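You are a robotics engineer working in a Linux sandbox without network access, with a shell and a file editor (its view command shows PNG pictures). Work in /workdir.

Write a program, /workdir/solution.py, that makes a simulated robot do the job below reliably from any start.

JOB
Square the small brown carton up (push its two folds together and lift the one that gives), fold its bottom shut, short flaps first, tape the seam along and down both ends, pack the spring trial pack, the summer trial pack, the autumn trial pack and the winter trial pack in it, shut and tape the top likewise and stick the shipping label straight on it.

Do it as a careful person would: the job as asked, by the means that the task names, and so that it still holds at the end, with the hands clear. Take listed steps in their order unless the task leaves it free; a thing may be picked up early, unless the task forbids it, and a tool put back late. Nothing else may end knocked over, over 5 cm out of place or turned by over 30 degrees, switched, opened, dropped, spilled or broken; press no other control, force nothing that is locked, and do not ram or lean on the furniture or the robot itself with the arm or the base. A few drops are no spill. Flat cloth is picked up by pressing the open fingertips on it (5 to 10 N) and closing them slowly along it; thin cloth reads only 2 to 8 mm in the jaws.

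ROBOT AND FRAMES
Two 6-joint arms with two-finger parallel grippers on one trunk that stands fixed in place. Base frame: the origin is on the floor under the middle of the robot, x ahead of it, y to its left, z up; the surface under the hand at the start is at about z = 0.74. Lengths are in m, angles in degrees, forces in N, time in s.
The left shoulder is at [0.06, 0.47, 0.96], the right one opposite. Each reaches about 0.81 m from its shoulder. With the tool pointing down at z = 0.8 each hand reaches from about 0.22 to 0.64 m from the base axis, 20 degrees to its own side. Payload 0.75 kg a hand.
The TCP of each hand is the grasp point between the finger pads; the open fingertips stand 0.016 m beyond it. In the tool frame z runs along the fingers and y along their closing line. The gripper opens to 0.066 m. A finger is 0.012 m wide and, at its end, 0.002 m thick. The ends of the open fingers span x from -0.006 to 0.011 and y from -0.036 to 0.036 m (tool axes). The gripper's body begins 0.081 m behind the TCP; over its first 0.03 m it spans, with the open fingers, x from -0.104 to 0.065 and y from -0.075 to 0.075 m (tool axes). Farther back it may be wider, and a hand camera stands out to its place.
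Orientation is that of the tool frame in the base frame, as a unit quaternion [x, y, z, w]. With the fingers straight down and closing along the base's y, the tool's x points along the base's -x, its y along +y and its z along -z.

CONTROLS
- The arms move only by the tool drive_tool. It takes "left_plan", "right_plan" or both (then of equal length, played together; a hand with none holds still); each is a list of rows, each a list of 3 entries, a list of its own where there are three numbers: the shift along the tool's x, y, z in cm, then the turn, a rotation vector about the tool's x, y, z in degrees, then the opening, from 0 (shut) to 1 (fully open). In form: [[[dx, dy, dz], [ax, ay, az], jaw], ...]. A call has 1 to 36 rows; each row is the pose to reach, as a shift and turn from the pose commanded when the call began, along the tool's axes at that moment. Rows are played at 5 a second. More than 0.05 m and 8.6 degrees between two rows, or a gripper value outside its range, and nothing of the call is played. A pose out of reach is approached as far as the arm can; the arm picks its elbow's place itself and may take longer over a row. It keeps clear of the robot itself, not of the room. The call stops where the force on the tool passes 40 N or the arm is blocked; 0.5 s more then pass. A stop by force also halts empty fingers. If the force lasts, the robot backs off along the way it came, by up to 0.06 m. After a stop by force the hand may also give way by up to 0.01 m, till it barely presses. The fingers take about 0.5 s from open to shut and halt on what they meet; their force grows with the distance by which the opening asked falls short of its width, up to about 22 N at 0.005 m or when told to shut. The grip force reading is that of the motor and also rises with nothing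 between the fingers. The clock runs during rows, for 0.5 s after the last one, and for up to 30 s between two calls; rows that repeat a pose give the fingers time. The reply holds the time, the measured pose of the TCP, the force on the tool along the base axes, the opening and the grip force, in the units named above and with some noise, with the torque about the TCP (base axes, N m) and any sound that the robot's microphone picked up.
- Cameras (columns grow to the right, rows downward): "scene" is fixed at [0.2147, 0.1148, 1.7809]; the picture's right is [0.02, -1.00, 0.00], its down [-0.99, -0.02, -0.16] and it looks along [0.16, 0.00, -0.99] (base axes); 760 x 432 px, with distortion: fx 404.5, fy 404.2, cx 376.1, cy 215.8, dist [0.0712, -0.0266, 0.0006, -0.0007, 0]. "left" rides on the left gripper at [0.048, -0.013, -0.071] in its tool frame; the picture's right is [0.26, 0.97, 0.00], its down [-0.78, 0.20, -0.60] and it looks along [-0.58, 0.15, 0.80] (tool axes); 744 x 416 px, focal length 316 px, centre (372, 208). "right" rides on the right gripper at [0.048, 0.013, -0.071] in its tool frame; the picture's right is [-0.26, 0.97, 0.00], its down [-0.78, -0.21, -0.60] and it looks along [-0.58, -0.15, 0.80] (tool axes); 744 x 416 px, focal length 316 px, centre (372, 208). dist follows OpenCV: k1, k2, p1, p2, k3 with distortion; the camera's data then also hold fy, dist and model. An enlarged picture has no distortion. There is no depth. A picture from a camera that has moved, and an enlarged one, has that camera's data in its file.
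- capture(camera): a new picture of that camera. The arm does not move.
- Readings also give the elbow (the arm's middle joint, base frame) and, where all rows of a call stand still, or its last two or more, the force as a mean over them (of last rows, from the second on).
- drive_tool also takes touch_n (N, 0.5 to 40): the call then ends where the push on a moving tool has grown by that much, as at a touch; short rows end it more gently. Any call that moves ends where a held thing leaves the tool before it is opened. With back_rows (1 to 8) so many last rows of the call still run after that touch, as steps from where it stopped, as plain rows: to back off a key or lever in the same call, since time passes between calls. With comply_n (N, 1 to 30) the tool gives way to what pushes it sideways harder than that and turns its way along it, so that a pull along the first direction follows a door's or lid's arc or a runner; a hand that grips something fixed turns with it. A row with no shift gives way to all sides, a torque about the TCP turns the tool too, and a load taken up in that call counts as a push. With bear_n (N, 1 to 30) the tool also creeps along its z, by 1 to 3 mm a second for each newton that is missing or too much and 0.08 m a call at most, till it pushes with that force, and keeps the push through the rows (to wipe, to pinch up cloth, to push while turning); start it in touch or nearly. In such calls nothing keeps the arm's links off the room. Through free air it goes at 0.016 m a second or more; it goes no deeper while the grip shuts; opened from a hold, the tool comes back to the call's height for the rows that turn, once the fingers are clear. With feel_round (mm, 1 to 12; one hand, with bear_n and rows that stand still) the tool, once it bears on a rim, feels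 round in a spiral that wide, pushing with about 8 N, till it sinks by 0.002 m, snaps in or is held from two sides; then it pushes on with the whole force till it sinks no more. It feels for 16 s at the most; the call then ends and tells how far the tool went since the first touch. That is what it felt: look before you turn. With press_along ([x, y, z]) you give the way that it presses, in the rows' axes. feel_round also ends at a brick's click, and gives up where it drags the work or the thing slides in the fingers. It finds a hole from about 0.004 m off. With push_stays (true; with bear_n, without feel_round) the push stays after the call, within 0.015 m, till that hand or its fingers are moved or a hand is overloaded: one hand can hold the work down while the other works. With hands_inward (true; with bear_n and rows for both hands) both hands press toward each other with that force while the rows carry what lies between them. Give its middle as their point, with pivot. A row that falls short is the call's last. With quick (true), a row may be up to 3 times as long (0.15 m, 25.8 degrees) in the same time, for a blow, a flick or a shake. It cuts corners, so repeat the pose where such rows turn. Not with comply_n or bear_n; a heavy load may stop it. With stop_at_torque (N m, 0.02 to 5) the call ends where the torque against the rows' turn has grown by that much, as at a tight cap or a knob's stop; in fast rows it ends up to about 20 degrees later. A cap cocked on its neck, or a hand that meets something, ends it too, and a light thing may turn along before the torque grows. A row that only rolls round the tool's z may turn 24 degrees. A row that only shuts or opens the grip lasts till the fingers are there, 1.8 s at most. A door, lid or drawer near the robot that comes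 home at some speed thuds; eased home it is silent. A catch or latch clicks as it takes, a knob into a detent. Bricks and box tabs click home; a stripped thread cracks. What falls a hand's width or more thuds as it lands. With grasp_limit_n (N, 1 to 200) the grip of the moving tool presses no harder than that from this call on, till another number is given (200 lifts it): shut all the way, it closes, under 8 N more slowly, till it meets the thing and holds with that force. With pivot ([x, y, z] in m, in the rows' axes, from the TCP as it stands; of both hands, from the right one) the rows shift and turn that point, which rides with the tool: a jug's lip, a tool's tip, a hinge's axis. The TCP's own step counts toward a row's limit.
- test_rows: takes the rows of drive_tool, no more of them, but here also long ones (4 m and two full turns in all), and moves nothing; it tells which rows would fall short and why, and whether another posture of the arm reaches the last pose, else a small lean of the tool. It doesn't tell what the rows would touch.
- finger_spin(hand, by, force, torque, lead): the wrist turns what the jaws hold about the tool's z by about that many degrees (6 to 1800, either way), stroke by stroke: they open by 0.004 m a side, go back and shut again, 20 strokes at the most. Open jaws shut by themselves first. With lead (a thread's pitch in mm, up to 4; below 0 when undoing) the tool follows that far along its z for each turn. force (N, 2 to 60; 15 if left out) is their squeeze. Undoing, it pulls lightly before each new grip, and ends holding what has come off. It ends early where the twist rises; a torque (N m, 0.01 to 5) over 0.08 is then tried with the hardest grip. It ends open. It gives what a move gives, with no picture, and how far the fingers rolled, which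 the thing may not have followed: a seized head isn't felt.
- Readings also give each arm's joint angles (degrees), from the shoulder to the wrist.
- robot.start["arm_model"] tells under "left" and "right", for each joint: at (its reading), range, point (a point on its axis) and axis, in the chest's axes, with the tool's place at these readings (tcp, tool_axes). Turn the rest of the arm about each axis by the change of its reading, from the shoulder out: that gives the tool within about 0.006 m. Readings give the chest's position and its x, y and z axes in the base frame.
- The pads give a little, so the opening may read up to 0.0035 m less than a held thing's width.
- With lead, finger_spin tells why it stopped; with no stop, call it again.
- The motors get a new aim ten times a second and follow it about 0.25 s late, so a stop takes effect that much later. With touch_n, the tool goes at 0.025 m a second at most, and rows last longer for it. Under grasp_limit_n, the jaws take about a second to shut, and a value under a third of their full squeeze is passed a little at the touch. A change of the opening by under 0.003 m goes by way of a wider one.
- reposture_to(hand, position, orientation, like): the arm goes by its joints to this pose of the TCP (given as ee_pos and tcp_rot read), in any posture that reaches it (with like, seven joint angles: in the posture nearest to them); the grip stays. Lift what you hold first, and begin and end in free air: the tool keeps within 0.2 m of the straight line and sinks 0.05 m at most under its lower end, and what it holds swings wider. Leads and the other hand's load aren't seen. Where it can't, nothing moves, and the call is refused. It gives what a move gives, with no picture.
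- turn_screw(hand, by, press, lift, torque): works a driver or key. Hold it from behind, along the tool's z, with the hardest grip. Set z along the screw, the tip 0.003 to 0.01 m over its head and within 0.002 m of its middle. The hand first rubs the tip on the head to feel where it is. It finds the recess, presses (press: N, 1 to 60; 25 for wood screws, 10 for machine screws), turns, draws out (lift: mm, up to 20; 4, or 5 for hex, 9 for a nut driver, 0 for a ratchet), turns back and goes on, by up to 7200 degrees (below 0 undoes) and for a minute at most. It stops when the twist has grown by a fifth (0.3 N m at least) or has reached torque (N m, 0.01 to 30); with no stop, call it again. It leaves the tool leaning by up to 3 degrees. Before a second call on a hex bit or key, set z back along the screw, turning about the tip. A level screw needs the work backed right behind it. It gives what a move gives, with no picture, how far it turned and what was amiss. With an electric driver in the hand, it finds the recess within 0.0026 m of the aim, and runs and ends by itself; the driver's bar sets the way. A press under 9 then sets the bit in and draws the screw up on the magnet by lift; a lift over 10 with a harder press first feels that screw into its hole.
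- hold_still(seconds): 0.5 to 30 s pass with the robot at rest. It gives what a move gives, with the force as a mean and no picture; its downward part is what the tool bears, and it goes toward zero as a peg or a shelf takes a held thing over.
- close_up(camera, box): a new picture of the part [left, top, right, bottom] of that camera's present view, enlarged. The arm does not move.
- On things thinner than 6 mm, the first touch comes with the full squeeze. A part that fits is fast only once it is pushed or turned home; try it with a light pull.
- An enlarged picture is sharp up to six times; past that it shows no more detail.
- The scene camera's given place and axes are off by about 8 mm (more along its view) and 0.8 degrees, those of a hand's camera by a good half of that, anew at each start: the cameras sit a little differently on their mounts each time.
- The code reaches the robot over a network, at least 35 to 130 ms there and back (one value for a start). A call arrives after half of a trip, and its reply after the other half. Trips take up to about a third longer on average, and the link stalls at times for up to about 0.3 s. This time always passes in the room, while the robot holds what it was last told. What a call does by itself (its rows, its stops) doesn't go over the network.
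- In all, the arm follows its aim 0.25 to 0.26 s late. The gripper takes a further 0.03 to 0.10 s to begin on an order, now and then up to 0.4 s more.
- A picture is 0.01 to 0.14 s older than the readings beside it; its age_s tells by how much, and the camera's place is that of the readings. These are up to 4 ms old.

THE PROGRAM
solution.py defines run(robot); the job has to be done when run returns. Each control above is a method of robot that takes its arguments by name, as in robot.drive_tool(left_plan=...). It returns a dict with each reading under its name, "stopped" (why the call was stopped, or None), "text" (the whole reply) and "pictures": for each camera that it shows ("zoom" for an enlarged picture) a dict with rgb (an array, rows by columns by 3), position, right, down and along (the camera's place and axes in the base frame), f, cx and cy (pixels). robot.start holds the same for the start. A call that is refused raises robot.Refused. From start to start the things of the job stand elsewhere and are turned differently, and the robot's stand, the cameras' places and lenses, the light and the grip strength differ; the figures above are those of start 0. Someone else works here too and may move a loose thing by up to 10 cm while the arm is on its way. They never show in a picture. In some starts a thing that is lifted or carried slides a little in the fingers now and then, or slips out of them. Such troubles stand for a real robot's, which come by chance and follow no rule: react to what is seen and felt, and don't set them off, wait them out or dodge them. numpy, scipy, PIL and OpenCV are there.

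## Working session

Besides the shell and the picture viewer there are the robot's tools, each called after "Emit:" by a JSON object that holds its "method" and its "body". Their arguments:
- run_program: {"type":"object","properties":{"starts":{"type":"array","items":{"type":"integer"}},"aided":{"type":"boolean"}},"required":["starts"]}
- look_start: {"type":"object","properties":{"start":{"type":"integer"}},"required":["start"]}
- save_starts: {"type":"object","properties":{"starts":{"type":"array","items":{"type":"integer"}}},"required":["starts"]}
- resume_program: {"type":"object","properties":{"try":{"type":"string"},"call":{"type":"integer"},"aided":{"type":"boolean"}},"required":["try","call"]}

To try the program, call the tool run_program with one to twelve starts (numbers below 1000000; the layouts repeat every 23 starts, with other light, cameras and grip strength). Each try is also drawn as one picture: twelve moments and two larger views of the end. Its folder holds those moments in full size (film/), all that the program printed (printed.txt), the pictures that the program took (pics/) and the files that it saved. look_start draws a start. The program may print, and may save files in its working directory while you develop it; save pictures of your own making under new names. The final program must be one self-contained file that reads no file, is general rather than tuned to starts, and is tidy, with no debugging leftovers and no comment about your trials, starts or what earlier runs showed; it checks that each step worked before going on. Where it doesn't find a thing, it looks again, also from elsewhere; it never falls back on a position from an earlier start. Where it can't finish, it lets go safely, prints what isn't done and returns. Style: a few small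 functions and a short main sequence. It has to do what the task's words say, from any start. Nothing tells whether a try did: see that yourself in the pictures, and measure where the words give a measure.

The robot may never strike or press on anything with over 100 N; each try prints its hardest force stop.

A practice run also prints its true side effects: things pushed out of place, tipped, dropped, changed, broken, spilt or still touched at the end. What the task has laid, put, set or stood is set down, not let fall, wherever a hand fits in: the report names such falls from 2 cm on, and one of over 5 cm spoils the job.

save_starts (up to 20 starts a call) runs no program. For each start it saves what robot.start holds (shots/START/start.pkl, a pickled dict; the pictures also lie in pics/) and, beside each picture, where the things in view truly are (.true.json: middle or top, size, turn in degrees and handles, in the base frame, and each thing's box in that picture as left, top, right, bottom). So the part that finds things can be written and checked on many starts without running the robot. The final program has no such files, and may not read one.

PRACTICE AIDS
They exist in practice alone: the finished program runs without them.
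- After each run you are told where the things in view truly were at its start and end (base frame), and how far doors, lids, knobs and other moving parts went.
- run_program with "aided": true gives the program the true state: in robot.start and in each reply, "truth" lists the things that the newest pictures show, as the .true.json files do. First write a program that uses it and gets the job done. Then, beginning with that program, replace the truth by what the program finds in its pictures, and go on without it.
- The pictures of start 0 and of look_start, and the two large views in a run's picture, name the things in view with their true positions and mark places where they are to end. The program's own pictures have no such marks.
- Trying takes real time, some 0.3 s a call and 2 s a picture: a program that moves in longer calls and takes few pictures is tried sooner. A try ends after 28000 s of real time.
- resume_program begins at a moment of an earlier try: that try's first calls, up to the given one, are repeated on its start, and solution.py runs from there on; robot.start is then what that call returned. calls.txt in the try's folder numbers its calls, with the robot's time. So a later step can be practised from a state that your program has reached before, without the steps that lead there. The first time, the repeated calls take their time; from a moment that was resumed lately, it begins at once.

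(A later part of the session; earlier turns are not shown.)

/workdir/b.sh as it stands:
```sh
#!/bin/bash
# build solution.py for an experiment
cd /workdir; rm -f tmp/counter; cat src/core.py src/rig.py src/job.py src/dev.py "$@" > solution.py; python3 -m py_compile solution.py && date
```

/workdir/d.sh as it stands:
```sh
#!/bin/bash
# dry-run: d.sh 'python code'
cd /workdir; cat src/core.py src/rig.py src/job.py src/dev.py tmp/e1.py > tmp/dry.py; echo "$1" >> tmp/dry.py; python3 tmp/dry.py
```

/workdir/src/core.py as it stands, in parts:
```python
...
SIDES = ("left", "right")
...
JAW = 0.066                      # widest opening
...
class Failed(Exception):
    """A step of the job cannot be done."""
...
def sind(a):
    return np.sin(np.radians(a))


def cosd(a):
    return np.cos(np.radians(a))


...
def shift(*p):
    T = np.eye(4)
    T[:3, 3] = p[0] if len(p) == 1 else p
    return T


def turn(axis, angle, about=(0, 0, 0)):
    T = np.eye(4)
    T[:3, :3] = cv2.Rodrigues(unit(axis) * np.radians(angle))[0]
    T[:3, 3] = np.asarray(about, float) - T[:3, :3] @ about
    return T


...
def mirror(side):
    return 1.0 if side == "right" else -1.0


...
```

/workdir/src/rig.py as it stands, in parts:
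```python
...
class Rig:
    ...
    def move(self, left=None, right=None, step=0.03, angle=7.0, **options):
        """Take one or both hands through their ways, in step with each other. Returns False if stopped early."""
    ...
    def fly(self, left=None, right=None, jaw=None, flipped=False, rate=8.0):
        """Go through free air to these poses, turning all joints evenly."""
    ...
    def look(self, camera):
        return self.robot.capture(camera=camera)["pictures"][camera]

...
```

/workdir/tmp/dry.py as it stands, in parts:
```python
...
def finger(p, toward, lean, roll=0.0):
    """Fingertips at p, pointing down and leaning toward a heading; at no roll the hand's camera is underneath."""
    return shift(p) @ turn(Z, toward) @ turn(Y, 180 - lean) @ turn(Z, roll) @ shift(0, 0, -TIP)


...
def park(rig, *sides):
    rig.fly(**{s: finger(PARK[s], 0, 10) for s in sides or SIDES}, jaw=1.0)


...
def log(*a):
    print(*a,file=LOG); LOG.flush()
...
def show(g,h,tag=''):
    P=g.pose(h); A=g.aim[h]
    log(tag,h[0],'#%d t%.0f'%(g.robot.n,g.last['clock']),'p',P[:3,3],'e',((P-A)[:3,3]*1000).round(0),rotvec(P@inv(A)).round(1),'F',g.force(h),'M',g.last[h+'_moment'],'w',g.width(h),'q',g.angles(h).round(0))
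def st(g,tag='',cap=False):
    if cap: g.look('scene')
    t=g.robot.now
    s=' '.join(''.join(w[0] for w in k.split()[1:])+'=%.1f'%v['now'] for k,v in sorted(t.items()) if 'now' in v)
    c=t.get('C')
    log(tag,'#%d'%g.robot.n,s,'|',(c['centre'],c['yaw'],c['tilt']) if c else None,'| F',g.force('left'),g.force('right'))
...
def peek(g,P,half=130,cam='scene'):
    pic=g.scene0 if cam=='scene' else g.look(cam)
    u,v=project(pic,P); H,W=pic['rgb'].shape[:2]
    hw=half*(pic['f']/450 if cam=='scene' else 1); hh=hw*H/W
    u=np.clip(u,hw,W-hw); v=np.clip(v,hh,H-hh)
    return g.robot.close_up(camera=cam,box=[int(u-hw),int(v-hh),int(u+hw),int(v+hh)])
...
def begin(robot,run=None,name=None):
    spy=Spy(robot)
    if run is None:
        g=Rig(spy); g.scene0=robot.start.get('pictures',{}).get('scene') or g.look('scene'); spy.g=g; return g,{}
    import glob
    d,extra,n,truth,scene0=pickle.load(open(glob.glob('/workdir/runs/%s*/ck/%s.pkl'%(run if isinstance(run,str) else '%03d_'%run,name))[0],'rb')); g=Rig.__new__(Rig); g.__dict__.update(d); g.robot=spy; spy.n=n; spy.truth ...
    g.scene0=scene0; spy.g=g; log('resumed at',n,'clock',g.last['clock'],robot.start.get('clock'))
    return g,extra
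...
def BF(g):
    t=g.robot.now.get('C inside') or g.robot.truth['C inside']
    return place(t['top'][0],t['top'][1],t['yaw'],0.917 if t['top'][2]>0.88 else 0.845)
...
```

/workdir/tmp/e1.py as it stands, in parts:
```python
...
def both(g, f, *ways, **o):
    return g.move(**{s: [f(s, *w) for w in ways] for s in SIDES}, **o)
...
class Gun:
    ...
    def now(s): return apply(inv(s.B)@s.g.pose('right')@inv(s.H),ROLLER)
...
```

```bash
cd /workdir; for f in tape flip pack flaps_old flaps; do echo "#### $f"; cat tmp/$f.py; done; echo; sed -n '/development only/,$p' runs/024_start11/solution.py | tail -70
```

```text
#### tape
EASY=np.array([0,0,90,0,60,0.0])
def pinch(B, side, inset, lean=36, swing=15, depth=0.05):
    s = mirror(side)
    return B @ shift(0, 0, -depth) @ turn(X, swing) @ finger([s * (0.1135 - inset), 0, 0], 90 + 90 * s, lean)
def both(g, f, *ways, **o):
    return g.move(**{s: [f(s, *w) for w in ways] for s in SIDES}, **o)
def carry(g, B, goal, see, lift=0.015):
    f = lambda s, T, inset, up=0: (lifted(pinch(T, s, inset), up), 1.0)
    both(g, f, (B, -0.04, 0.14), (B, -0.025)); see('near')
    both(g, f, (B, 0.013), step=0.008); see('pinched')
    both(g, f, (B, 0.013, lift), *[(T, 0.013, lift) for T in between(B, goal, 1, 10)], (goal, 0.013), step=0.012, angle=5); see('there')
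    both(g, f, (goal, 0.0), (goal, -0.025), step=0.008); both(g, f, (goal, -0.025, 0.13))
def gun_grip(G):
    """The pose and posture that take the gun, turned a little where that keeps the wrist off its limits."""
    options=[]
    for by in range(-20,21,4):
        T=turn(Z,by,apply(G,[-0.078,-0.024,0]))@G@hold(42)
        for near in ([0,0,90,50,-30,130],[0,0,90,130,30,50]):
            q=[joints('right',T,np.array(near,float))]
            for h in (0.04,0.08,0.12): q.append(joints('right',lifted(T,h),q[-1]))
            if q[0][3]>0 and q[0][5]>-10: options.append((min(20,*[min(margin(p),abs(p[4])) for p in q])-0.4*abs(by),by,T,q[2]))
    return max(options,key=lambda o:o[0])[1:]
def take_gun(g,G,see):
    by,T,q=gun_grip(G); log('gun by',by,q.round(0))
    g.go('right',1.0); g.repose('right',lifted(T,0.08),q); settle(g,'right',lifted(T,0.05))
    g.go('right',lifted(g.aim['right'],-0.05),step=0.012); g.go('right',0.0); see('gripped')
    g.go('right',lifted(T,0.06),step=0.01); g.go('right',lifted(T,0.2),step=0.02); see('lifted')
    return T,g.angles('right')
def put_gun(g,T,q,see):
    glide(g,'right',lifted(T,0.2),joints('right',lifted(T,0.2),q),6); g.go('right',lifted(T,0.04),step=0.02); see('low')
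    g.go('right',lifted(T,-0.003),None,step=0.006); see('down'); g.go('right',1.0); g.go('right',lifted(T,0.12),step=0.015); see('put')
    P=finger(PARK['right'],0,10); g.repose('right',P,joints('right',P,EASY))
def astride(B,z,u=-0.07): return B@finger([u,0,z],0,36)
def aside(B,z,u=-0.03): return B@finger([u,0.052,z],-65,50)
def gun_pose(B,H,u,z,phi): return gun_at(apply(B,[u,0,z]),-B[:3,0],phi)@H
TAPE=place(0.38,-0.11,-44,0.917)
def flipway(s,M,t,inset=0.013):
    """M at the middle of the walls; t from 0 to 180"""
    return M@turn(X,-t)@finger([mirror(s)*(0.1135-inset),0,0],90+90*mirror(s),90-50*cosd(t),0)
def bear(g,side,T,depth,jaw):
    """Press down at T, keeping the hand's attitude against its sag."""
    g.go(side,(lifted(T,-depth),jaw),step=0.006)
    A=twist([0,0,0,*(0.8*rotvec(T@inv(g.pose(side))))])@g.aim[side]; A[:3,3]=g.aim[side][:3,3]; g.go(side,A)
class Gun:
    def __init__(s,g,B,H): s.g,s.B,s.H,s.off=g,B,H,np.zeros(3)
    def now(s): return apply(inv(s.B)@s.g.pose('right')@inv(s.H),ROLLER)
    def to(s,u,z,phi,press=(0,0),tries=2,step=0.006):
        free=np.array([press[0]==0,1,press[1]==0])
        for k in range(tries+1):
            if not s.g.go('right',gun_at(apply(s.B,s.off+[u+press[0],0,z+press[1]]),-s.B[:3,0],phi)@s.H,step=step,angle=5): raise Failed('gun stopped')
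            e=([u,0,z]-s.now())*free
            if np.abs(e).max()>0.035: raise Failed('gun caught')
            if np.abs(e).max()<0.004 or k==tries: break
            s.off=np.clip(s.off+0.8*e,-0.025,0.025)
def lay(g,gun,see,**ck):
    B=gun.B
    gun.to(0.145,-0.058,20,step=0.02); see('beside',0)
    gun.to(0.125,-0.058,20,(-0.038,0),0); see('wall',0)
    gun.to(0.125,-0.012,20,(-0.038,0),1); see('up')
    for z in np.arange(-0.002,0.035,0.007):
        gun.to(0.125,z,20,(-0.038,0),0); see('climb',0)
        if gun.now()[0]<0.102: break
    gun.to(0.085,0.0135,10,(0,-0.022),0); see('top')
    gun.to(0.01,0.0135,-8,(0,-0.022),1); see('half')
    checkpoint(g,'half',gun=(gun.B,gun.H,gun.off),**ck)
    g.go('left',astride(B,0.05),step=0.008); see('left off',0)
    g.go('left',(aside(B,0.04),0.0)); settle(g,'left',aside(B,0.015)); A=g.aim['left']; g.go('left',lifted(A,-0.045),step=0.006); see('aside'); show(g,'left')
    gun.to(-0.105,0.0135,-15,(0,-0.022),1); see('end')
    checkpoint(g,'end',gun=(gun.B,gun.H,gun.off),**ck)
    gun.to(-0.108,0.022,-25,tries=0); gun.to(-0.14,0.012,-60); see('corner')
    gun.to(-0.135,-0.008,-60,tries=1)
    gun.to(-0.125,-0.008,-60,(0.035,0),0); see('far wall',0)
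    gun.to(-0.125,-0.058,-60,(0.035,0),1); see('down')
    gun.to(-0.15,-0.055,-60,tries=0); gun.to(-0.16,0.07,-45,tries=0,step=0.015); see('away',0)
    g.go('left',lifted(g.aim['left'],0.1),step=0.01); park(g,'left'); gun.to(-0.1,0.1,-20,tries=0,step=0.02); gun.to(0.17,0.1,0,tries=0,step=0.03); see('taped')
    checkpoint(g,'taped',gun=(gun.B,gun.H,gun.off),**ck)
def glide(g,side,T,q,rate=8.0):
    """Go to the pose T, which has the joint angles q, turning all joints evenly."""
    p=joints(side,g.aim[side],g.angles(side)); n=int(np.ceil(np.abs(q-p).max()/rate))
    return g.go(side,*[links(side,p+(q-p)*k/n)[2] for k in range(1,n)],T,step=0.045,angle=8.3)
#### flip
def flip(g,B,goal,see):
    M=B@shift(0,-0.003,-0.066); N=goal@shift(0,0,TABLE+0.07-goal[2,3]); U=lifted(N,0.105)
    def f(s,T,t,inset=0.018): return T@turn(X,-t)@finger([mirror(s)*(0.1135-inset),0,0],90+90*mirror(s),90-38*cosd(t),90*mirror(s)),0.0
    g.fly(**{s:f(s,lifted(M,0.11),0,-0.045)[0] for s in SIDES},jaw=0.0)
    both(g,f,(lifted(M,0.005),0,-0.025))
    both(g,f,(lifted(M,0.005),0),step=0.008); see('pinched')
    both(g,f,(lifted(M,0.03),0),(U,0),step=0.02); see('lifted')
    both(g,f,*[(U,t) for t in np.linspace(0,90,14)[1:]],angle=8.5); see('90')
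    both(g,f,*[(U,t) for t in np.linspace(90,180,14)[1:]],angle=8.5); see('180')
    both(g,f,(lifted(N,0.03),180),step=0.02); both(g,f,(N,180),step=0.008); see('down')
    both(g,f,(N,180,0),(N,180,-0.025),step=0.008)
    both(g,f,(lifted(N,0.17),180,-0.05))
#### pack
def spread(g,B,see):
    def long(s,a,up=0): m=mirror(s); return B@finger([m*0.012,m*(0.070+0.052*sind(a)),0.052*cosd(a)+up],90+90*m,25,90),0.0
    g.fly(**{s:long(s,-35,0.09)[0] for s in SIDES},jaw=0.0); both(g,long,(-35,0.012)); see('in')
    both(g,long,(0,),(25,),(45,),(65,),(75,),step=0.008); see('long')
    both(g,long,(40,),(10,0.02),(0,0.08),step=0.015)
def top_grip(P,way): return P@turn(Z,way)@shift(0.022,0,0.040)@turn(Y,180)
def pack(g,see):
    for k,n in enumerate(NAMES):
        g.look('scene'); P=TP(g,n+' trial pack'); B=BF(g); end=1-2*(k%2)
        def S(u,up): return B@turn(Z,90+90*end)@shift(0.022-u,0,-0.097+0.04*(k//2)+0.040+up)@turn(Y,180)
        want=posture('left',S(0.06,0))
        T=min((top_grip(P,w) for w in (90,-90)),key=lambda T:strain('left',T)+0.05*abs(posture('left',T)[5]-want[5]) if posture('left',T) is not None else 999)
        log(n,strain('left',T),posture('left',T),want)
        g.fly(lifted(T,0.14),jaw=1.0); g.go('left',lifted(T,0.04)); settle(g,'left',lifted(T,0.04)); g.look('left')
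        g.go('left',lifted(g.aim['left'],-0.04),step=0.012); g.go('left',0.0); log('width',g.width('left'))
        if g.width('left')<0.04: raise Failed('missed')
        rim=0.19-0.04*(k//2)
        g.go('left',lifted(T,0.20)); g.fly(S(0.035,rim+0.01)); settle(g,'left',S(0.035,rim),0.003); g.look('left'); show(g,'left')
        off=g.aim['left']@inv(S(0.035,rim))
        g.go('left',off@S(0.035,0.055),step=0.02); show(g,'left')
        g.go('left',off@S(0.06,0.05),off@S(0.06,0.0),None,step=0.01); show(g,'left'); see('set '+n)
        g.go('left',1.0); g.go('left',off@S(0.058,0.03),off@S(0.04,0.06),off@S(0.04,rim),step=0.02); 
        if k==3: park(g,'left')
        g.look('scene'); log([(m,apply(inv(BF(g)),t['centre']).round(3),t['tilt']) for m,t in g.robot.now.items() if 'pack' in m and t['centre'][1]<0.16])
#### flaps_old
def short_arc(a,r=0.055):
    """u (from the middle) and height of a fingertip on the outside of a short flap folded by a"""
    return 0.1118-r*sind(a)+0.005*cosd(a), -0.004+r*cosd(a)+0.002*sind(a)
def long_frame(B,far,a):
    """frame on the hinge of a long flap folded by a: z along the flap"""
    return B@shift(0,far*0.0768,0)@turn(X,far*a)
def flaps(g,B,see):
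    def S(s,u,z,lean=12,v=0.0,tilt=0): return B@shift(0,v,z)@turn(X,tilt)@finger([mirror(s)*u,0,0],90+90*mirror(s),lean,90*mirror(s))
    g.move(**{s:[(S(s,0.14,0.13),0.0),S(s,0.135,0.05)] for s in SIDES}); see('ready')
    g.move(**{s:[S(s,*short_arc(a)) for a in (0,25,50,75,90,102)] for s in SIDES},step=0.008); see('short')
    g.move(S('left',0.055,-0.014,0,-0.005,5),S('right',0.07,-0.010,55),step=0.008,angle=5); see('leaned')
    g.move([(S('left',0.055*(1-k),-0.015,0,-0.008,10),min(1,1.15*k)) for k in np.linspace(0,1,8)[1:]]+[None],None,step=0.008); see('wedge')
    def G(a,u=0.085,r=0.05): return long_frame(B,1,a)@finger([u,0,r],180,78,180)
    g.move(None,[S('right',0.15,0.04,55),(G(0,0.15),0.7)]); see('alone')
    g.move(None,[G(0),0.0],step=0.012); see('gripped')
    g.move(None,[G(a) for a in (15,30,45)],step=0.008,angle=5); see('45')
    checkpoint(g,'45',B=B)
    longs(g,B,see)
def longs(g,B,see):
    def G(far,a,u=0.088,r=0.052): return long_frame(B,far,a)@finger([u,0,r],180,78,180)
    def pin(z): return B@shift(-0.012,0.028,z)@turn(X,-6)@finger([0,0,0],0,22,-90)
    def both(z): return B@finger([-0.03,0,z],0,30)
    g.move([0.3,(shift(0,0.01,0.095)@g.aim['left']@turn(X,10),0.0)],None,step=0.015); see('out')
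    g.move([pin(0.08),pin(0.05),pin(0.03),pin(0.003)],[G(1,58),G(1,70),G(1,82),None],step=0.015,angle=5); see('pinned')
    g.move([None,pin(-0.003),pin(-0.010)],[0.15,G(1,84,0.115),G(1,84,0.15)],step=0.008); see('let go')
    g.move(None,[(G(-1,0,0.15),0.7)]); g.move(None,[G(-1,0),0.0],step=0.012); see('gripped')
    g.move(None,[G(-1,a) for a in (15,30,45)],step=0.008,angle=5); see('45')
    g.move([pin(0.075),(both(0.075),1.0)],[None,G(-1,70)],step=0.012); see('above')
    g.move([both(0.03),both(0.003)],[G(-1,82),None],step=0.008); see('on')
    g.move([None,both(-0.003),both(-0.014)],[0.15,G(-1,84,0.115),G(-1,84,0.15)],step=0.008); see('both')
    g.move(None,[lifted(G(-1,45,0.19),0.05)]); park(g,'right')
    checkpoint(g,'both',B=B)
def run(robot):
    g,x=begin(robot,'030','45')
    def see(tag):
        peek(g,[0.35,0,0.92],100); st(g,tag)
    longs(g,x['B'],see); see('parked')
#### flaps
def flaps(g,Bs,see,near=0):
    def arc(a,r,lift=0.004): return -r*sind(a)+lift*cosd(a), r*cosd(a)+lift*sind(a)
    def short(s,a,up=0,out=0,v=0.042):
        du,z=arc(a,0.042)
        if s=='left': return Bs[s]@finger([-0.1118-du-out,v,z-0.004+up],0,55),0.0
        return Bs[s]@finger([0.1118+du+out,v+0.033,z-0.008+up],180,52,180),1.0
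    def rolled(a,z,jaw=0.3,u=0.072,v=0.068,r=0): return Bs['right']@shift(0,v,z)@turn(X,a)@finger([u,jaw*JAW/2,r],180,52+min(20,800*r),180),jaw
    def long(s,a,up=0,u=0.055):
        dv,z=arc(a,0.045); m=mirror(s)
        return Bs[s]@finger([m*u,-m*(0.0768+dv),z+up],90+90*m,22),0.0
    g.fly(**{s:short(s,0,0.09,0.035)[0] for s in SIDES})
    both(g,short,(0,0.01,0.025)); see('ready')
    both(g,short,(0,0.008),(25,0.005),(50,),(75,-0.004),(90,-0.012),step=0.008); see('short')
    g.move([None,None,None,short('left',90,-0.012,0,0.03),short('left',90,-0.012,0,0.015),None],[rolled(0,-0.016,0.65,v=0.056),rolled(0,-0.016),None,rolled(25,-0.013),rolled(42,-0.004,0.2,r=0.01),rolled(52,-0.002,0.15,r=0.025)],step=0.008,angle=5); see('tucked')
    g.move([short('left',90,0.04,0.03,0.0),short('left',90,0.095,0.02,0.0),long('left',30,0.05),long('left',45)],None,step=0.015); see('held')
    g.move(None,[rolled(48,-0.004,0.35,0.10,r=0.035),rolled(48,-0.004,0.35,0.15,r=0.045)],step=0.012); g.fly(None,long('right',near-25,0.08,0.09)[0],jaw=0.0)
    g.move([long('left',65),long('left',90,-0.014)],[long('right',near-25,0.07),long('right',near-25,0.012)],step=0.01); see('far')
    g.move(None,[long('right',a,d) for a,d in ((near,0),(near/2+25,0),(50,0),(70,-0.002),(90,-0.016))]+[None]*3,step=0.008); see('near')
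    g.move(**{s:[long(s,60,0.01),long(s,45,0.08)] for s in SIDES},step=0.015)
def off(B,*e): return B@shift(*(np.array(e[:3])/1000))@turn(Z,e[3])

    return tool(np.array(P)+d*frm,-frm,y=Z)@inv(cam)
def wall(g):
    t=g.robot.now
    for k in('C left wall','C right wall'):
        if k in t: return t[k]['now']
    return 180-t['C back wall']['now']

def variant(options):
    import fcntl
    with open('/workdir/tmp/counter','a+') as f:
        fcntl.flock(f,fcntl.LOCK_EX); f.seek(0); n=len(f.read()); f.write('x')
    v=options[n%len(options)]; log('VARIANT',v,time.strftime('%H:%M:%S')); return v
ROLLER=np.array([0.106,-0.060,0])
def gun_at(p,travel,phi):
    travel=unit(travel); down=-Z
    G=np.eye(4); G[:3,0]=cosd(phi)*down+sind(phi)*travel; G[:3,1]=sind(phi)*down-cosd(phi)*travel; G[:3,2]=np.cross(travel,down)
    G[:3,3]=np.array(p)-G[:3,:3]@ROLLER; return G
NAMES=('spring','summer','autumn','winter')
def TP(g,name):
    t=g.robot.truth[name]; return place(t['centre'][0],t['centre'][1],t['yaw'])
def clear_packs(g):
    for n in NAMES:
        g.look('scene') if n=='spring' else None
        P=TP(g,n+' trial pack'); o=outline(P,PACK,2)
        if o[:,1].min()<0.18 and o[:,0].min()<0.55:
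            grip=take_pack(g,P); show(g,'left',n)
            if grip is None: log('MISSED',n); g.go('left',1.0); g.go('left',lifted(g.aim['left'],0.1)); continue
            S=free_spot([(TP(g,m+' trial pack'),PACK) for m in NAMES if m!=n]+[(TP(g,'label feeder'),[0.12,0.20])],grip)
            set_pack(g,S@grip); g.look('scene'); g.robot.truth[n+' trial pack']={'centre':S[:3,3],'yaw':heading(S[:3,0])}; log(n,'to',S[:2,3],heading(S[:3,0]),g.robot.now.get(n+' trial pack',{}).get('centre'))
C0=place(0.40,-0.06,-90)
def square(g,mode):
    C=CF(g); push=fold_hands(C)[1]
    def block(u,z,jaw=1.0,lean=30): return C@finger([u,0,z],0,lean,-90)@shift(0,-jaw*JAW/2,0),jaw
    g.move([block(-0.13,0.10),block(-0.13,0.03)],[push(0.28,0.10),push(0.28,0.03)])
    for h in SIDES: touch(g,h)
    zl=g.aim['left'][2,3]-block(0,0)[0][2,3]+0.003; zr=g.aim['right'][2,3]-push(0,0)[0][2,3]+0.003; log('z',zl,zr)
    g.move(block(-0.11+0.022,zl),push(0.26-0.034,zr),step=0.008); st(g,'push')
    def arc(a,e,t,low):
        P=np.array([0.11+0.15*cosd(a),0.15*sind(a)]); d=unit(P+[0.11,0]); P=P-e*d
        return push(P[0],P[1]-low+zr,t)
    def say(a): log(a,wall(g),g.force('left'),g.force('right'),CF(g)[:2,3])
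    for a,el,e,t,w,ll in ((10,.022,.034,10,1,30),(20,.022,.034,10,0.7,30),(30,.02,.03,10,0.3,30),(45,.015,.025,10,0,33),(60,.012,.02,5,0,38),(72,.01,.016,0,0,42)):
        g.move(block(-0.11+el,zl,w,ll),arc(a,e,t,0.012*min(1,a/30)),step=0.008,angle=4); say(a)
    peek(g,apply(C,[0.0,0,0.05]),150)
    if mode=='wedge':
        g.move(block(-0.11+.008,zl,0,42),arc(85,0.01,-12,0.022),step=0.008,angle=4); say(85); peek(g,apply(C,[0.0,0,0.05]),150)
        g.move([block(-0.15,zl+0.01,0,42),block(-0.24,0.1,0)],None,step=0.012); say('gone')
        for a,t in ((100,-20),(115,-20),(132,-20)):
            g.move(None,arc(a,0.005,t,0.022),step=0.008,angle=4); peek(g,apply(C,[0.0,0,0.05]),150); say(a)
        g.move(None,[arc(110,0,-15,0.01),arc(90,-0.005,-5,0),arc(70,-0.02,10,0),push(0.2,0.22)],step=0.012)
    else:
        g.move([block(-0.115,zl,0,42)],[arc(50,0,10,0.012),arc(25,-0.01,10,0.012),push(0.30,0.06),push(0.30,0.15)],step=0.012); say('rest')
        def jaws(a,down,e=0.0):
            b=0.033; return C@finger([0.11+0.15*cosd(a)-b/np.tan(np.radians(max(a,60)))-e,0,0.15*sind(a)-b-down],180,30,90)@shift(0,0.033,0),1.0
        g.move(block(-0.11+0.008,zl,0,42),[jaws(22,-0.05,-0.04),jaws(22,0,-0.04),jaws(22,0,0.008),jaws(32,0,0.012)],step=0.012); say('caught'); peek(g,apply(C,[0.0,0,0.05]),150)
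        for a,d in ((45,0.0),(60,0.003),(75,0.008),(85,0.016)):
            g.move(None,jaws(a,d,0.012),step=0.008); say(a)
        peek(g,apply(C,[0.0,0,0.05]),150)
        g.move([block(-0.15,zl+0.01,0,42),block(-0.24,0.1,0)],None,step=0.012); say('gone')
        for a in (100,115,132):
            g.move(None,jaws(a,0.016,0.008),step=0.008); say(a)
        peek(g,apply(C,[0.0,0,0.05]),150)
        g.move(None,[jaws(110,0.008),jaws(90,0),jaws(75,-0.02,-0.02),jaws(75,-0.08,-0.04)],step=0.012)
    peek(g,apply(C,[0.0,0,0.05]),150); say('released')
    park(g); st(g,'later',cap=True); checkpoint(g,'square')
def run(robot):
    g,_=begin(robot); v=variant(['wedge','jaws'])
    park(g); clear_packs(g); park(g); g.look('scene')
    drag_flat(g,CF(g),C0); park(g); st(g,'dragged',cap=True); checkpoint(g,'dragged')
    square(g,v)
```

```bash
cd /workdir; tail -30 tmp/e1.py; ls runs | tail -20; ls start0/pics; cat tmp/err.py
```

```text
def glide(g,side,T,q,rate=8.0):
    """Go to the pose T, which has the joint angles q, turning all joints evenly."""
    p=joints(side,g.aim[side],g.angles(side)); n=int(np.ceil(np.abs(q-p).max()/rate))
    return g.go(side,*[links(side,p+(q-p)*k/n)[2] for k in range(1,n)],T,step=0.045,angle=8.3)
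def flaps(g,Bs,see,near=0):
    def arc(a,r,lift=0.004): return -r*sind(a)+lift*cosd(a), r*cosd(a)+lift*sind(a)
    def short(s,a,up=0,out=0,v=0.042):
        du,z=arc(a,0.042)
        if s=='left': return Bs[s]@finger([-0.1118-du-out,v,z-0.004+up],0,55),0.0
        return Bs[s]@finger([0.1118+du+out,v+0.033,z-0.008+up],180,52,180),1.0
    def rolled(a,z,jaw=0.3,u=0.072,v=0.068,r=0): return Bs['right']@shift(0,v,z)@turn(X,a)@finger([u,jaw*JAW/2,r],180,52+min(20,800*r),180),jaw
    def long(s,a,up=0,u=0.055):
        dv,z=arc(a,0.045); m=mirror(s)
        return Bs[s]@finger([m*u,-m*(0.0768+dv),z+up],90+90*m,22),0.0
    g.fly(**{s:short(s,0,0.09,0.035)[0] for s in SIDES})
    both(g,short,(0,0.01,0.025)); see('ready')
    both(g,short,(0,0.008),(25,0.005),(50,),(75,-0.004),(90,-0.012),step=0.008); see('short')
    g.move([None,None,None,short('left',90,-0.012,0,0.03),short('left',90,-0.012,0,0.015),None],[rolled(0,-0.016,0.65,v=0.056),rolled(0,-0.016),None,rolled(25,-0.013),rolled(42,-0.004,0.2,r=0.01),rolled(52,-0.002,0.15,r=0.025)],step=0.008,angle=5); see('tucked')
    g.move([short('left',90,0.04,0.03,0.0),short('left',90,0.095,0.02,0.0),long('left',30,0.05),long('left',45)],None,step=0.015); see('held')
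    g.move(None,[rolled(48,-0.004,0.35,0.10,r=0.035),rolled(48,-0.004,0.35,0.15,r=0.045)],step=0.012); g.fly(None,long('right',near-25,0.08,0.09)[0],jaw=0.0)
    g.move([long('left',65),long('left',90,-0.014)],[long('right',near-25,0.07),long('right',near-25,0.012)],step=0.01); see('far')
    g.move(None,[long('right',a,d) for a,d in ((near,0),(near/2+25,0),(50,0),(70,-0.002),(90,-0.016))]+[None]*3,step=0.008); see('near')
    g.move(**{s:[long(s,60,0.01),long(s,45,0.08)] for s in SIDES},step=0.015)
def off(B,*e): return B@shift(*(np.array(e[:3])/1000))@turn(Z,e[3])
def run(robot):
    g,x=begin(robot,'028','up'); g.look('scene')
    def see(tag): peek(g,[0.35,0.0,0.92],110); st(g,tag)
    try:
        B=BF(g); log(B[:3,3]); flaps(g,{s:B for s in SIDES},see); park(g); see('done')
    except Failed as e: log('FAILED',e); see('failed')
036_start11
037_start11
038_start11
039_start11
040_start11
041_start11
042_start11
043_start11
044_start11
045_start11
046_start11
047_start11
048_start11
049_start11
050_start11
051_start11
052_start11
053_start11
054_start11
055_start11
000_left.json
000_left.png
000_right.json
000_right.png
000_scene.json
000_scene.png
import sys,json,glob,pickle
exec(open('src/core.py').read()); exec(open('src/rig.py').read()); exec(open('src/job.py').read()); exec(open('src/dev.py').read())
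def load(f):
    p=json.load(open(f[:-4]+'.json')); return {k:(np.array(v) if isinstance(v,list) else v) for k,v in p.items()}
def campose(p):
    T=shift(p['position']); T[:3,:3]=np.column_stack([p['right'],p['down'],p['along']]); return T
def withpose(p,T): return {**p,'position':T[:3,3],'right':T[:3,0],'down':T[:3,1],'along':T[:3,2]}
cs=np.array([[a,b,c] for a in(-.5,.5) for b in(-.5,.5) for c in(-.5,.5)])
for s in sorted(int(d.split('/')[1]) for d in glob.glob('shots/*')):
  out=''
  for cam in ('left','scene'):
    f=f'shots/{s}/pics/000_{cam}.png'; p=load(f); th=json.load(open(f[:-4]+'.true.json'))['things']
    obs=[]
    for t in th:
        if 'pack' in t['name'] and 'box' in t:
            b=np.array(t['box'],float); P=apply(shift(t['centre'])@turn(Z,t['yaw']),cs*t['size']); uv=project(p,P); m=np.r_[uv.min(0),uv.max(0)]
            if b.min()>1 and b[2]<742 and b[3]<414 and np.abs((b[2:]-b[:2])/(m[2:]-m[:2])-1).max()<0.2: obs.append((P,b))
    if len(obs)<2: out+=' | %s n=%d'%(cam,len(obs)); continue
    C=campose(p)
    def res(v):
        D=twist(v); T=D@C; T[:3,3]=C[:3,3]+v[:3]; q=withpose(p,T)
        return np.concatenate([np.r_[project(q,P).min(0),project(q,P).max(0)]-b for P,b in obs]+[v[:3]/0.006,v[3:]/4])
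    r=least_squares(res,np.zeros(6),loss='soft_l1',x_scale=[.001]*3+[1]*3)
    out+=' | %s n=%d px0 %4.1f d %s r %s rms %.1f'%(cam,len(obs),np.abs(res(np.zeros(6))[:-6]).mean(),(r.x[:3]*1000).round(0),r.x[3:].round(1),r.fun[:-6].std())
  print(s,out)
```

View /workdir/start0/pics/000_scene.png

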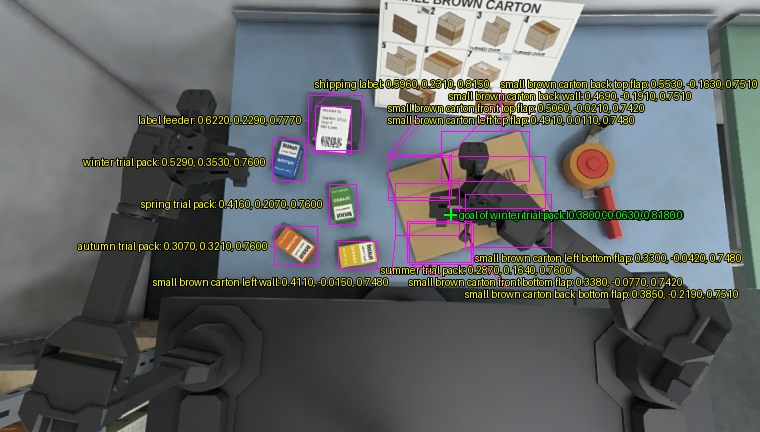

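```bash
cd /workdir; cat > tmp/flaps.py <<'E'
def flaps(g,Bs,see,near=0):
    def arc(a,r,lift=0.004): return -r*sind(a)+lift*cosd(a), r*cosd(a)+lift*sind(a)
    def rolled(u,v,z,a=0,jaw=1.0): return Bs['right']@shift(0,v,z)@turn(X,a)@finger([u,jaw*JAW/2,0],180,48,180),jaw
    def short(s,a,up=0,out=0,v=0.035):
        du,z=arc(a,0.042)
        if s=='left': return Bs[s]@finger([-0.1118-du-out,-0.015,z-0.004+up],0,52),0.0
        return rolled(0.1118+du+out,v,z-0.006+up)
    def tuck(a,jaw,z=-0.02): return rolled(0.07,0.012,z,a,jaw)
    def long(s,a,up=0,u=0.055):
        dv,z=arc(a,0.045); m=mirror(s)
        return Bs[s]@finger([m*u,-m*(0.0768+dv),z+up],90+90*m,22),0.0
    g.fly(**{s:short(s,0,0.09,0.035)[0] for s in SIDES})
    both(g,short,(0,0.01,0.025)); see('ready')
    both(g,short,(0,0.008),(25,0.005),(50,0,0,0.028),(75,-0.002,0,0.018),(90,-0.005,0,0.012),(90,-0.02,0,0.012),step=0.008); see('short')
    g.move(None,[tuck(45,1.0)],step=0.008,angle=5); see('rolled')
    g.move(None,[tuck(45,j) for j in (0.9,0.8,0.7,0.6,0.5,0.42,0.42)],step=0.008,angle=5); see('tucked')
    g.move([short('left',90,0.03,0.03),short('left',90,0.07,0.02),long('left',70,0.05),long('left',80,0.0)],None,step=0.015); see('held')
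    g.move(None,[tuck(45,0.7,-0.005),(tuck(45,0.7,0.0)[0]@shift(0,0,-0.07),0.7)],step=0.012); see('out'); g.fly(None,long('right',near-25,0.08,0.09)[0],jaw=0.0)
    g.move([long('left',90,-0.016)],[long('right',near-25,0.07),long('right',near-25,0.012)],step=0.01); see('far')
    g.move(None,[long('right',a,d) for a,d in ((near,0),(near/2+25,0),(50,0),(70,-0.002),(90,-0.016))]+[None]*3,step=0.008); see('near')
    g.move(**{s:[long(s,60,0.01),long(s,45,0.08)] for s in SIDES},step=0.015)
def off(B,*e): return B@shift(*(np.array(e[:3])/1000))@turn(Z,e[3])
E
cat tmp/tape.py tmp/flaps.py > tmp/e1.py; cat >> tmp/e1.py <<'E'
def run(robot):
    g,x=begin(robot,'028','up'); g.look('scene')
    def see(tag):
        peek(g,[0.35,0.0,0.92],110); st(g,tag)
        if tag in('short','rolled','tucked'): show(g,'left'); show(g,'right')
        t=g.robot.now.get('C')
        if t and t['tilt']>15: raise Failed('tipped')
    try:
        B=BF(g); log(B[:3,3]); flaps(g,{s:B for s in SIDES},see); park(g); see('done')
    except Failed as e: log('FAILED',e)
E
./d.sh "
for z in (0.917,0.845):
    g=dry(); B=place(0.34,0,-90,z); flaps(g,{s:B for s in SIDES},print)" ; ./b.sh tmp/e1.py
```

```text
  dry t4  l m45 f8 e99 [ 29.  -8. 115.  55.  57. -86.] r m44 f6 e97 [25.  6. 97. 49. 64. 97.]
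  dry t5  l m55 f6 e99 [  31.   -1.  123.   66.   48. -103.] r m58 f4 e99 [ 26.  12. 105.  56.  54.  85.]
ready
  dry t9  l m55 f2 e99 [  41.   14.  119.   81.   37. -114.] r m49 f2 e99 [ 36.  21. 106.  65.  41.  79.]
short
  dry t11  r m19 f16 e99 [ 48.  11. 126. 156.  20. -35.]
rolled
  dry t13  r m12 f1 e99 [ 50.  12. 128. 163.  23. -41.]
tucked
  dry t17  l m47 f12 e76 [ 47.  23.  84.  18.  58. -50.]
held
  dry t19  r m15 f3 e99 [ 47.  -6. 137. 143.  15. -22.]
out
  dry t27  r m36 f4 e97 [ 59.  -2.  97.  12.  67. -34.]
  dry t29  l m46 f1 e85 [ 47.  24.  87.  18.  54. -52.] r m60 f2 e91 [ 62.   6. 100.  13.  55. -34.]
far
  dry t33  r m53 f1 e95 [ 53.  17.  98.  17.  49. -46.]
near
  dry t36  l m47 f3 e65 [ 46.  22.  65.  16.  78. -46.] r m54 f2 e84 [ 55.   9.  84.  13.  69. -38.]
  dry t4  l m45 f8 e99 [  29.   -2.  124.   65.   49. -102.] r m45 f4 e99 [ 25.  10. 105.  55.  55.  85.]
  dry t5  l m50 f7 e99 [  31.    9.  128.   80.   43. -122.] r m51 f5 e99 [ 26.  19. 110.  65.  48.  71.]
ready
  dry t9  l m40 f2 e99 [  41.   25.  120.   98.   37. -135.] r m40 f2 e99 [ 36.  30. 108.  78.  38.  62.]
short
  dry t12  r m10 f12 e99 [ 48.  23. 127. 165.  33. -45.]
rolled
  dry t14  r m6 f1 e99 [ 50.  25. 129. 169.  36. -48.]
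tucked
  dry t17  l m42 f15 e85 [ 47.  28.  90.  20.  48. -55.]
held
  dry t20  r m7 f2 e99 [ 47.   7. 141. 162.  30. -43.]
out
  dry t26  r m17 f8 e99 [ 59.   1. 107.  14.  53. -38.]
  dry t28  l m40 f1 e90 [ 47.  30.  92.  22.  44. -57.] r m59 f2 e99 [ 62.  11. 108.  15.  42. -38.]
far
  dry t33  r m46 f1 e99 [ 53.  24. 103.  21.  38. -52.]
near
  dry t35  l m41 f2 e77 [ 46.  23.  77.  17.  65. -50.] r m48 f2 e94 [ 55.  12.  94.  15.  57. -41.]
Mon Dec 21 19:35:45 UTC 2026
```

```bash
cd /workdir; cat > tmp/flaps.py <<'E'
def flaps(g,Bs,see,near=0,k=-1):
    def arc(a,r,lift=0.004): return -r*sind(a)+lift*cosd(a), r*cosd(a)+lift*sind(a)
    def rolled(u,v,z,a=0,jaw=1.0): return Bs['right']@shift(0,k*v,z)@turn(X,k*a)@finger([u,k*jaw*JAW/2,0],180,48,180),jaw
    def short(s,a,up=0,out=0,v=0.035):
        du,z=arc(a,0.042)
        if s=='left': return Bs[s]@finger([-0.1118-du-out,-0.015*k,z-0.004+up],0,52),0.0
        return rolled(0.1118+du+out,v,z-0.006+up)
    def tuck(a,jaw,z=-0.02): return rolled(0.07,0.012,z,a,jaw)
    def long(s,a,up=0,u=0.055):
        dv,z=arc(a,0.045); m=mirror(s)
        return Bs[s]@finger([m*u,-k*m*(0.0768+dv),z+up],90+90*m,22),0.0
    g.fly(**{s:short(s,0,0.09,0.035)[0] for s in SIDES})
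    both(g,short,(0,0.01,0.025)); see('ready')
    both(g,short,(0,0.008),(25,0.005),(50,0,0,0.028),(75,-0.002,0,0.018),(90,-0.005,0,0.012),(90,-0.02,0,0.012),step=0.008); see('short')
    g.move(None,[tuck(45,1.0)],step=0.008,angle=5); see('rolled')
    g.move(None,[tuck(45,j) for j in (0.9,0.8,0.7,0.6,0.5,0.42,0.42)],step=0.008,angle=5); see('tucked')
    g.move([short('left',90,0.03,0.03),short('left',90,0.07,0.02),long('left',70,0.05),long('left',80,0.0)],None,step=0.015); see('held')
    g.move(None,[tuck(45,0.7,-0.005),(tuck(45,0.7,0.0)[0]@shift(0,0,-0.07),0.7)],step=0.012); see('out'); g.fly(None,long('right',near-25,0.08,0.09)[0],jaw=0.0)
    g.move([long('left',90,-0.016)],[long('right',near-25,0.07),long('right',near-25,0.012)],step=0.01); see('far')
    g.move(None,[long('right',a,d) for a,d in ((near,0),(near/2+25,0),(50,0),(70,-0.002),(90,-0.016))]+[None]*3,step=0.008); see('near')
    g.move(**{s:[long(s,60,0.01),long(s,45,0.08)] for s in SIDES},step=0.015)
def off(B,*e): return B@shift(*(np.array(e[:3])/1000))@turn(Z,e[3])
E
cat > tmp/r1.py <<'E'
def run(robot):
    g,x=begin(robot,'028','up'); g.look('scene')
    def see(tag):
        peek(g,[0.35,0.0,0.92],110); st(g,tag)
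        if tag in('short','rolled','tucked'): show(g,'left'); show(g,'right')
        t=g.robot.now.get('C')
        if t and 15<t['tilt']<165: raise Failed('tipped')
    try:
        B=BF(g); log(B[:3,3]); flaps(g,{s:B for s in SIDES},see); park(g); see('done')
    except Failed as e: log('FAILED',e)
E
cat tmp/tape.py tmp/flaps.py tmp/r1.py > tmp/e1.py
./d.sh "
for z in (0.917,0.845):
    g=dry(); B=place(0.34,0,-90,z); flaps(g,{s:B for s in SIDES},print)" ; ./b.sh tmp/e1.py; grep -m3 "|" runs/055*/log.txt
```

```text
  dry t4  l m45 f8 e99 [ 27.  -3. 110.  55.  59. -87.] r m45 f6 e99 [ 37. -16. 121.  48.  53. 104.]
  dry t5  l m60 f5 e99 [  28.    4.  118.   65.   50. -102.] r m48 f7 e99 [ 39.  -8. 130.  61.  42.  87.]
ready
  dry t9  l m52 f2 e99 [  38.   18.  113.   77.   40. -112.] r m49 f3 e99 [ 46.  11. 122.  76.  32.  73.]
short
  dry t12  r m44 f4 e99 [ 35.  26. 102.  68.  72. 110.]
rolled
  dry t14  r m41 f1 e99 [ 34.  29.  99.  68.  72. 109.]
tucked
  dry t17  l m54 f12 e89 [ 54.  15.  96.  16.  53. -44.]
held
  dry t20  r m43 f2 e97 [ 26.  22.  97.  62.  82. 114.]
out
  dry t24  r m44 f4 e77 [32. 24. 77. 40. 82. 31.]
  dry t29  r m43 f4 e58 [ 38.  26.  58.  17.  83. -52.]
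  dry t31  l m53 f1 e96 [ 53.  17.  98.  17.  49. -46.] r m38 f2 e50 [ 41.  31.  62.  17.  72. -52.]
far
  dry t36  r m40 f2 e64 [ 47.  24.  87.  18.  54. -52.]
near
  dry t38  l m54 f2 e84 [ 55.   9.  84.  13.  69. -38.] r m47 f3 e65 [ 46.  22.  65.  16.  78. -46.]
  dry t4  l m45 f8 e99 [  27.    2.  118.   63.   52. -102.] r m45 f4 e99 [ 37. -10. 130.  59.  44.  88.]
  dry t5  l m55 f6 e99 [  28.   13.  123.   77.   46. -120.] r m42 f9 e99 [ 39.   2. 136.  80.  36.  63.]
ready
  dry t9  l m42 f2 e99 [  38.   28.  115.   91.   38. -130.] r m43 f3 e99 [ 46.  22. 124.  97.  32.  48.]
short
  dry t11  r m35 f7 e99 [ 35.  35. 103.  72.  68. 100.]
rolled
  dry t13  r m32 f1 e99 [ 34.  38. 100.  71.  69.  99.]
tucked
  dry t17  l m45 f15 e98 [ 54.  21. 102.  20.  41. -50.]
held
  dry t19  r m34 f2 e99 [ 26.  30. 100.  64.  77. 105.]
out
  dry t24  r m40 f4 e86 [32. 28. 86. 41. 73. 24.]
  dry t29  r m42 f4 e71 [ 38.  26.  71.  18.  70. -56.]
  dry t31  l m46 f1 e99 [ 53.  24. 103.  21.  38. -52.] r m36 f2 e64 [ 41.  34.  72.  19.  61. -56.]
far
  dry t36  r m37 f2 e74 [ 47.  30.  92.  22.  44. -57.]
near
  dry t38  l m48 f2 e94 [ 55.  12.  94.  15.  57. -41.] r m41 f2 e77 [ 46.  23.  77.  17.  65. -50.]
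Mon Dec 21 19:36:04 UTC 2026
ready #70 bbf=0.0 bw=90.8 fbf=1.2 lbf=-1.4 ltf=0.3 lw=89.2 rbf=-0.3 rtf=-0.0 rw=89.2 | ([0.267, -0.013, 0.866], -88.0, 90) | F [ 0.3 -0.9  2.2] [ 1.  -0.4  2.1]
short #72 bbf=-1.5 bw=92.6 fbf=-1.5 lbf=102.1 ltf=0.3 lw=87.4 rbf=95.2 rtf=-0.0 rw=87.4 | ([0.273, -0.005, 0.866], -88.0, 90) | F [-1.   0.7  4.5] [ 1.2 -0.1  5.3]
  #73 drive_tool: stopped in row 16 (right hand): the held thing left the tool; the commanded pose is now th | 
```

```bash
cd /workdir; sed -i "s/15<t\['tilt'\]<165/abs(t['tilt']-90)>15/" tmp/r1.py; cat tmp/tape.py tmp/flaps.py tmp/r1.py > tmp/e1.py; ./b.sh tmp/e1.py; head -3 runs/055*/calls.txt; ls runs/028*
```

```text
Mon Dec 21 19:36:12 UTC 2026
1 3.2 s drive_tool
2 3.3 s capture
3 6.4 s drive_tool
calls.txt
ck
film
film.png
log.txt
pics
printed.txt
solution.py
```

Emit:
{"method": "resume_program", "body": {"try": "028_start11", "call": 66, "aided": true}}

```text
start 11: the program ran to its end; ended at 152 s after 20 calls; force stops 0; side effects: trial carton left is still touched; trial carton front top is still touched; trial carton back bottom is still touched; picture: runs/056_start11/film.png
truly, at the start (base frame, m): small brown carton middle [0.387, -0.12, 0.742], turned -88.0 degrees; spring trial pack middle [0.31, 0.357, 0.76], turned -109.0 degrees; small brown carton inside top [0.343, -0.122, 0.818], turned -88.0 degrees; summer trial pack middle [0.29, 0.193, 0.76], turned 73.0 degrees; autumn trial pack middle [0.442, 0.344, 0.76], turned 149.0 degrees; winter trial pack middle [0.438, 0.142, 0.76], turned 128.0 degrees; shipping label middle [0.575, 0.172, 0.815], turned -97.0 degrees; small brown carton left wall middle [0.386, -0.085, 0.748], turned to 2.0 degrees (shut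 90.0, open 0.0); small brown carton left bottom flap middle [0.301, -0.088, 0.748], turned to 0.0 degrees (shut 90.0, open 0.0); small brown carton front bottom flap middle [0.298, -0.123, 0.742], turned to 0.0 degrees (shut 90.0, open 0.0); small brown carton left top flap middle [0.471, -0.083, 0.748], turned to 0.0 degrees (shut 90.0, open 0.0); small brown carton front top flap middle [0.476, -0.118, 0.742], turned to 0.0 degrees (shut 90.0, open 0.0); small brown carton back wall middle [0.392, -0.27, 0.751], turned to 178.0 degrees (shut 90.0, open 0.0); small brown carton back bottom flap middle [0.303, -0.273, 0.751], turned to 0.0 degrees (shut 90.0, open 0.0); small brown carton back top flap middle [0.48, -0.267, 0.751], turned to 0.0 degrees (shut 90.0, open 0.0); label feeder middle [0.601, 0.168, 0.777], turned -97.0 degrees
truly, at the end (base frame, m): small brown carton middle [0.26, -0.016, 0.874], turned -32.0 degrees; spring trial pack middle [0.31, 0.357, 0.76], turned -109.0 degrees; small brown carton inside top [0.3, 0.026, 0.941], turned -32.0 degrees; summer trial pack middle [0.571, 0.409, 0.76], turned 91.0 degrees; autumn trial pack middle [0.442, 0.344, 0.76], turned 149.0 degrees; winter trial pack middle [0.495, 0.117, 0.76], turned 107.0 degrees; shipping label middle [0.575, 0.172, 0.815], turned -97.0 degrees; small brown carton back bottom flap middle [0.407, -0.054, 0.963], turned to 0.8 degrees (shut 90.0, open 0.0); small brown carton right bottom flap middle [0.423, -0.111, 0.937], turned to -1.5 degrees (shut 90.0, open 0.0); small brown carton back wall middle [0.412, -0.021, 0.881], turned to 148.6 degrees (shut 90.0, open 0.0); small brown carton left wall middle [0.245, 0.042, 0.896], turned to 31.4 degrees (shut 90.0, open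 0.0); small brown carton right wall middle [0.428, -0.078, 0.859], turned to 31.4 degrees (shut 90.0, open 0.0); small brown carton left bottom flap middle [0.24, 0.009, 0.975], turned to 1.3 degrees (shut 90.0, open 0.0); small brown carton front bottom flap middle [0.255, -0.049, 0.956], turned to -1.1 degrees (shut 90.0, open 0.0); small brown carton left top flap middle [0.249, 0.074, 0.818], turned to -1.2 degrees (shut 90.0, open 0.0); small brown carton front top flap middle [0.266, 0.019, 0.792], turned to 2.8 degrees (shut 90.0, open 0.0)
truly, parts that move: small brown carton left wall turns from 90 (shut) to 0 (open) degrees: 2 at the start, 2 to 89.2 on the way, 31.4 at the end; small brown carton left bottom flap turns from 90 (shut) to 0 (open) degrees: 0 at the start, -1.4 to 2.5 on the way, 1.3 at the end; small brown carton front bottom flap turns from 90 (shut) to 0 (open) degrees: 0 at the start, -1.3 to 1.2 on the way, -1.1 at the end; small brown carton left top flap turns from 90 (shut) to 0 (open) degrees: 0 at the start, -1.2 to 0.3 on the way, -1.2 at the end; small brown carton front top flap turns from 90 (shut) to 0 (open) degrees: 0 at the start, -4.1 to 2.8 on the way, 2.8 at the end; small brown carton back wall turns from 90 (shut) to 0 (open) degrees: 178 at the start, 90.8 to 178 on the way, 148.6 at the end; small brown carton back bottom flap turns from 90 (shut) to 0 (open) degrees: 0 at the start, -3.8 to 0.8 on the way, 0.8 at the end; small brown carton back top flap turns from 90 (shut) to 0 (open) degrees: 0 at the start, 0 to 0 on the way, 0 at the end
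```

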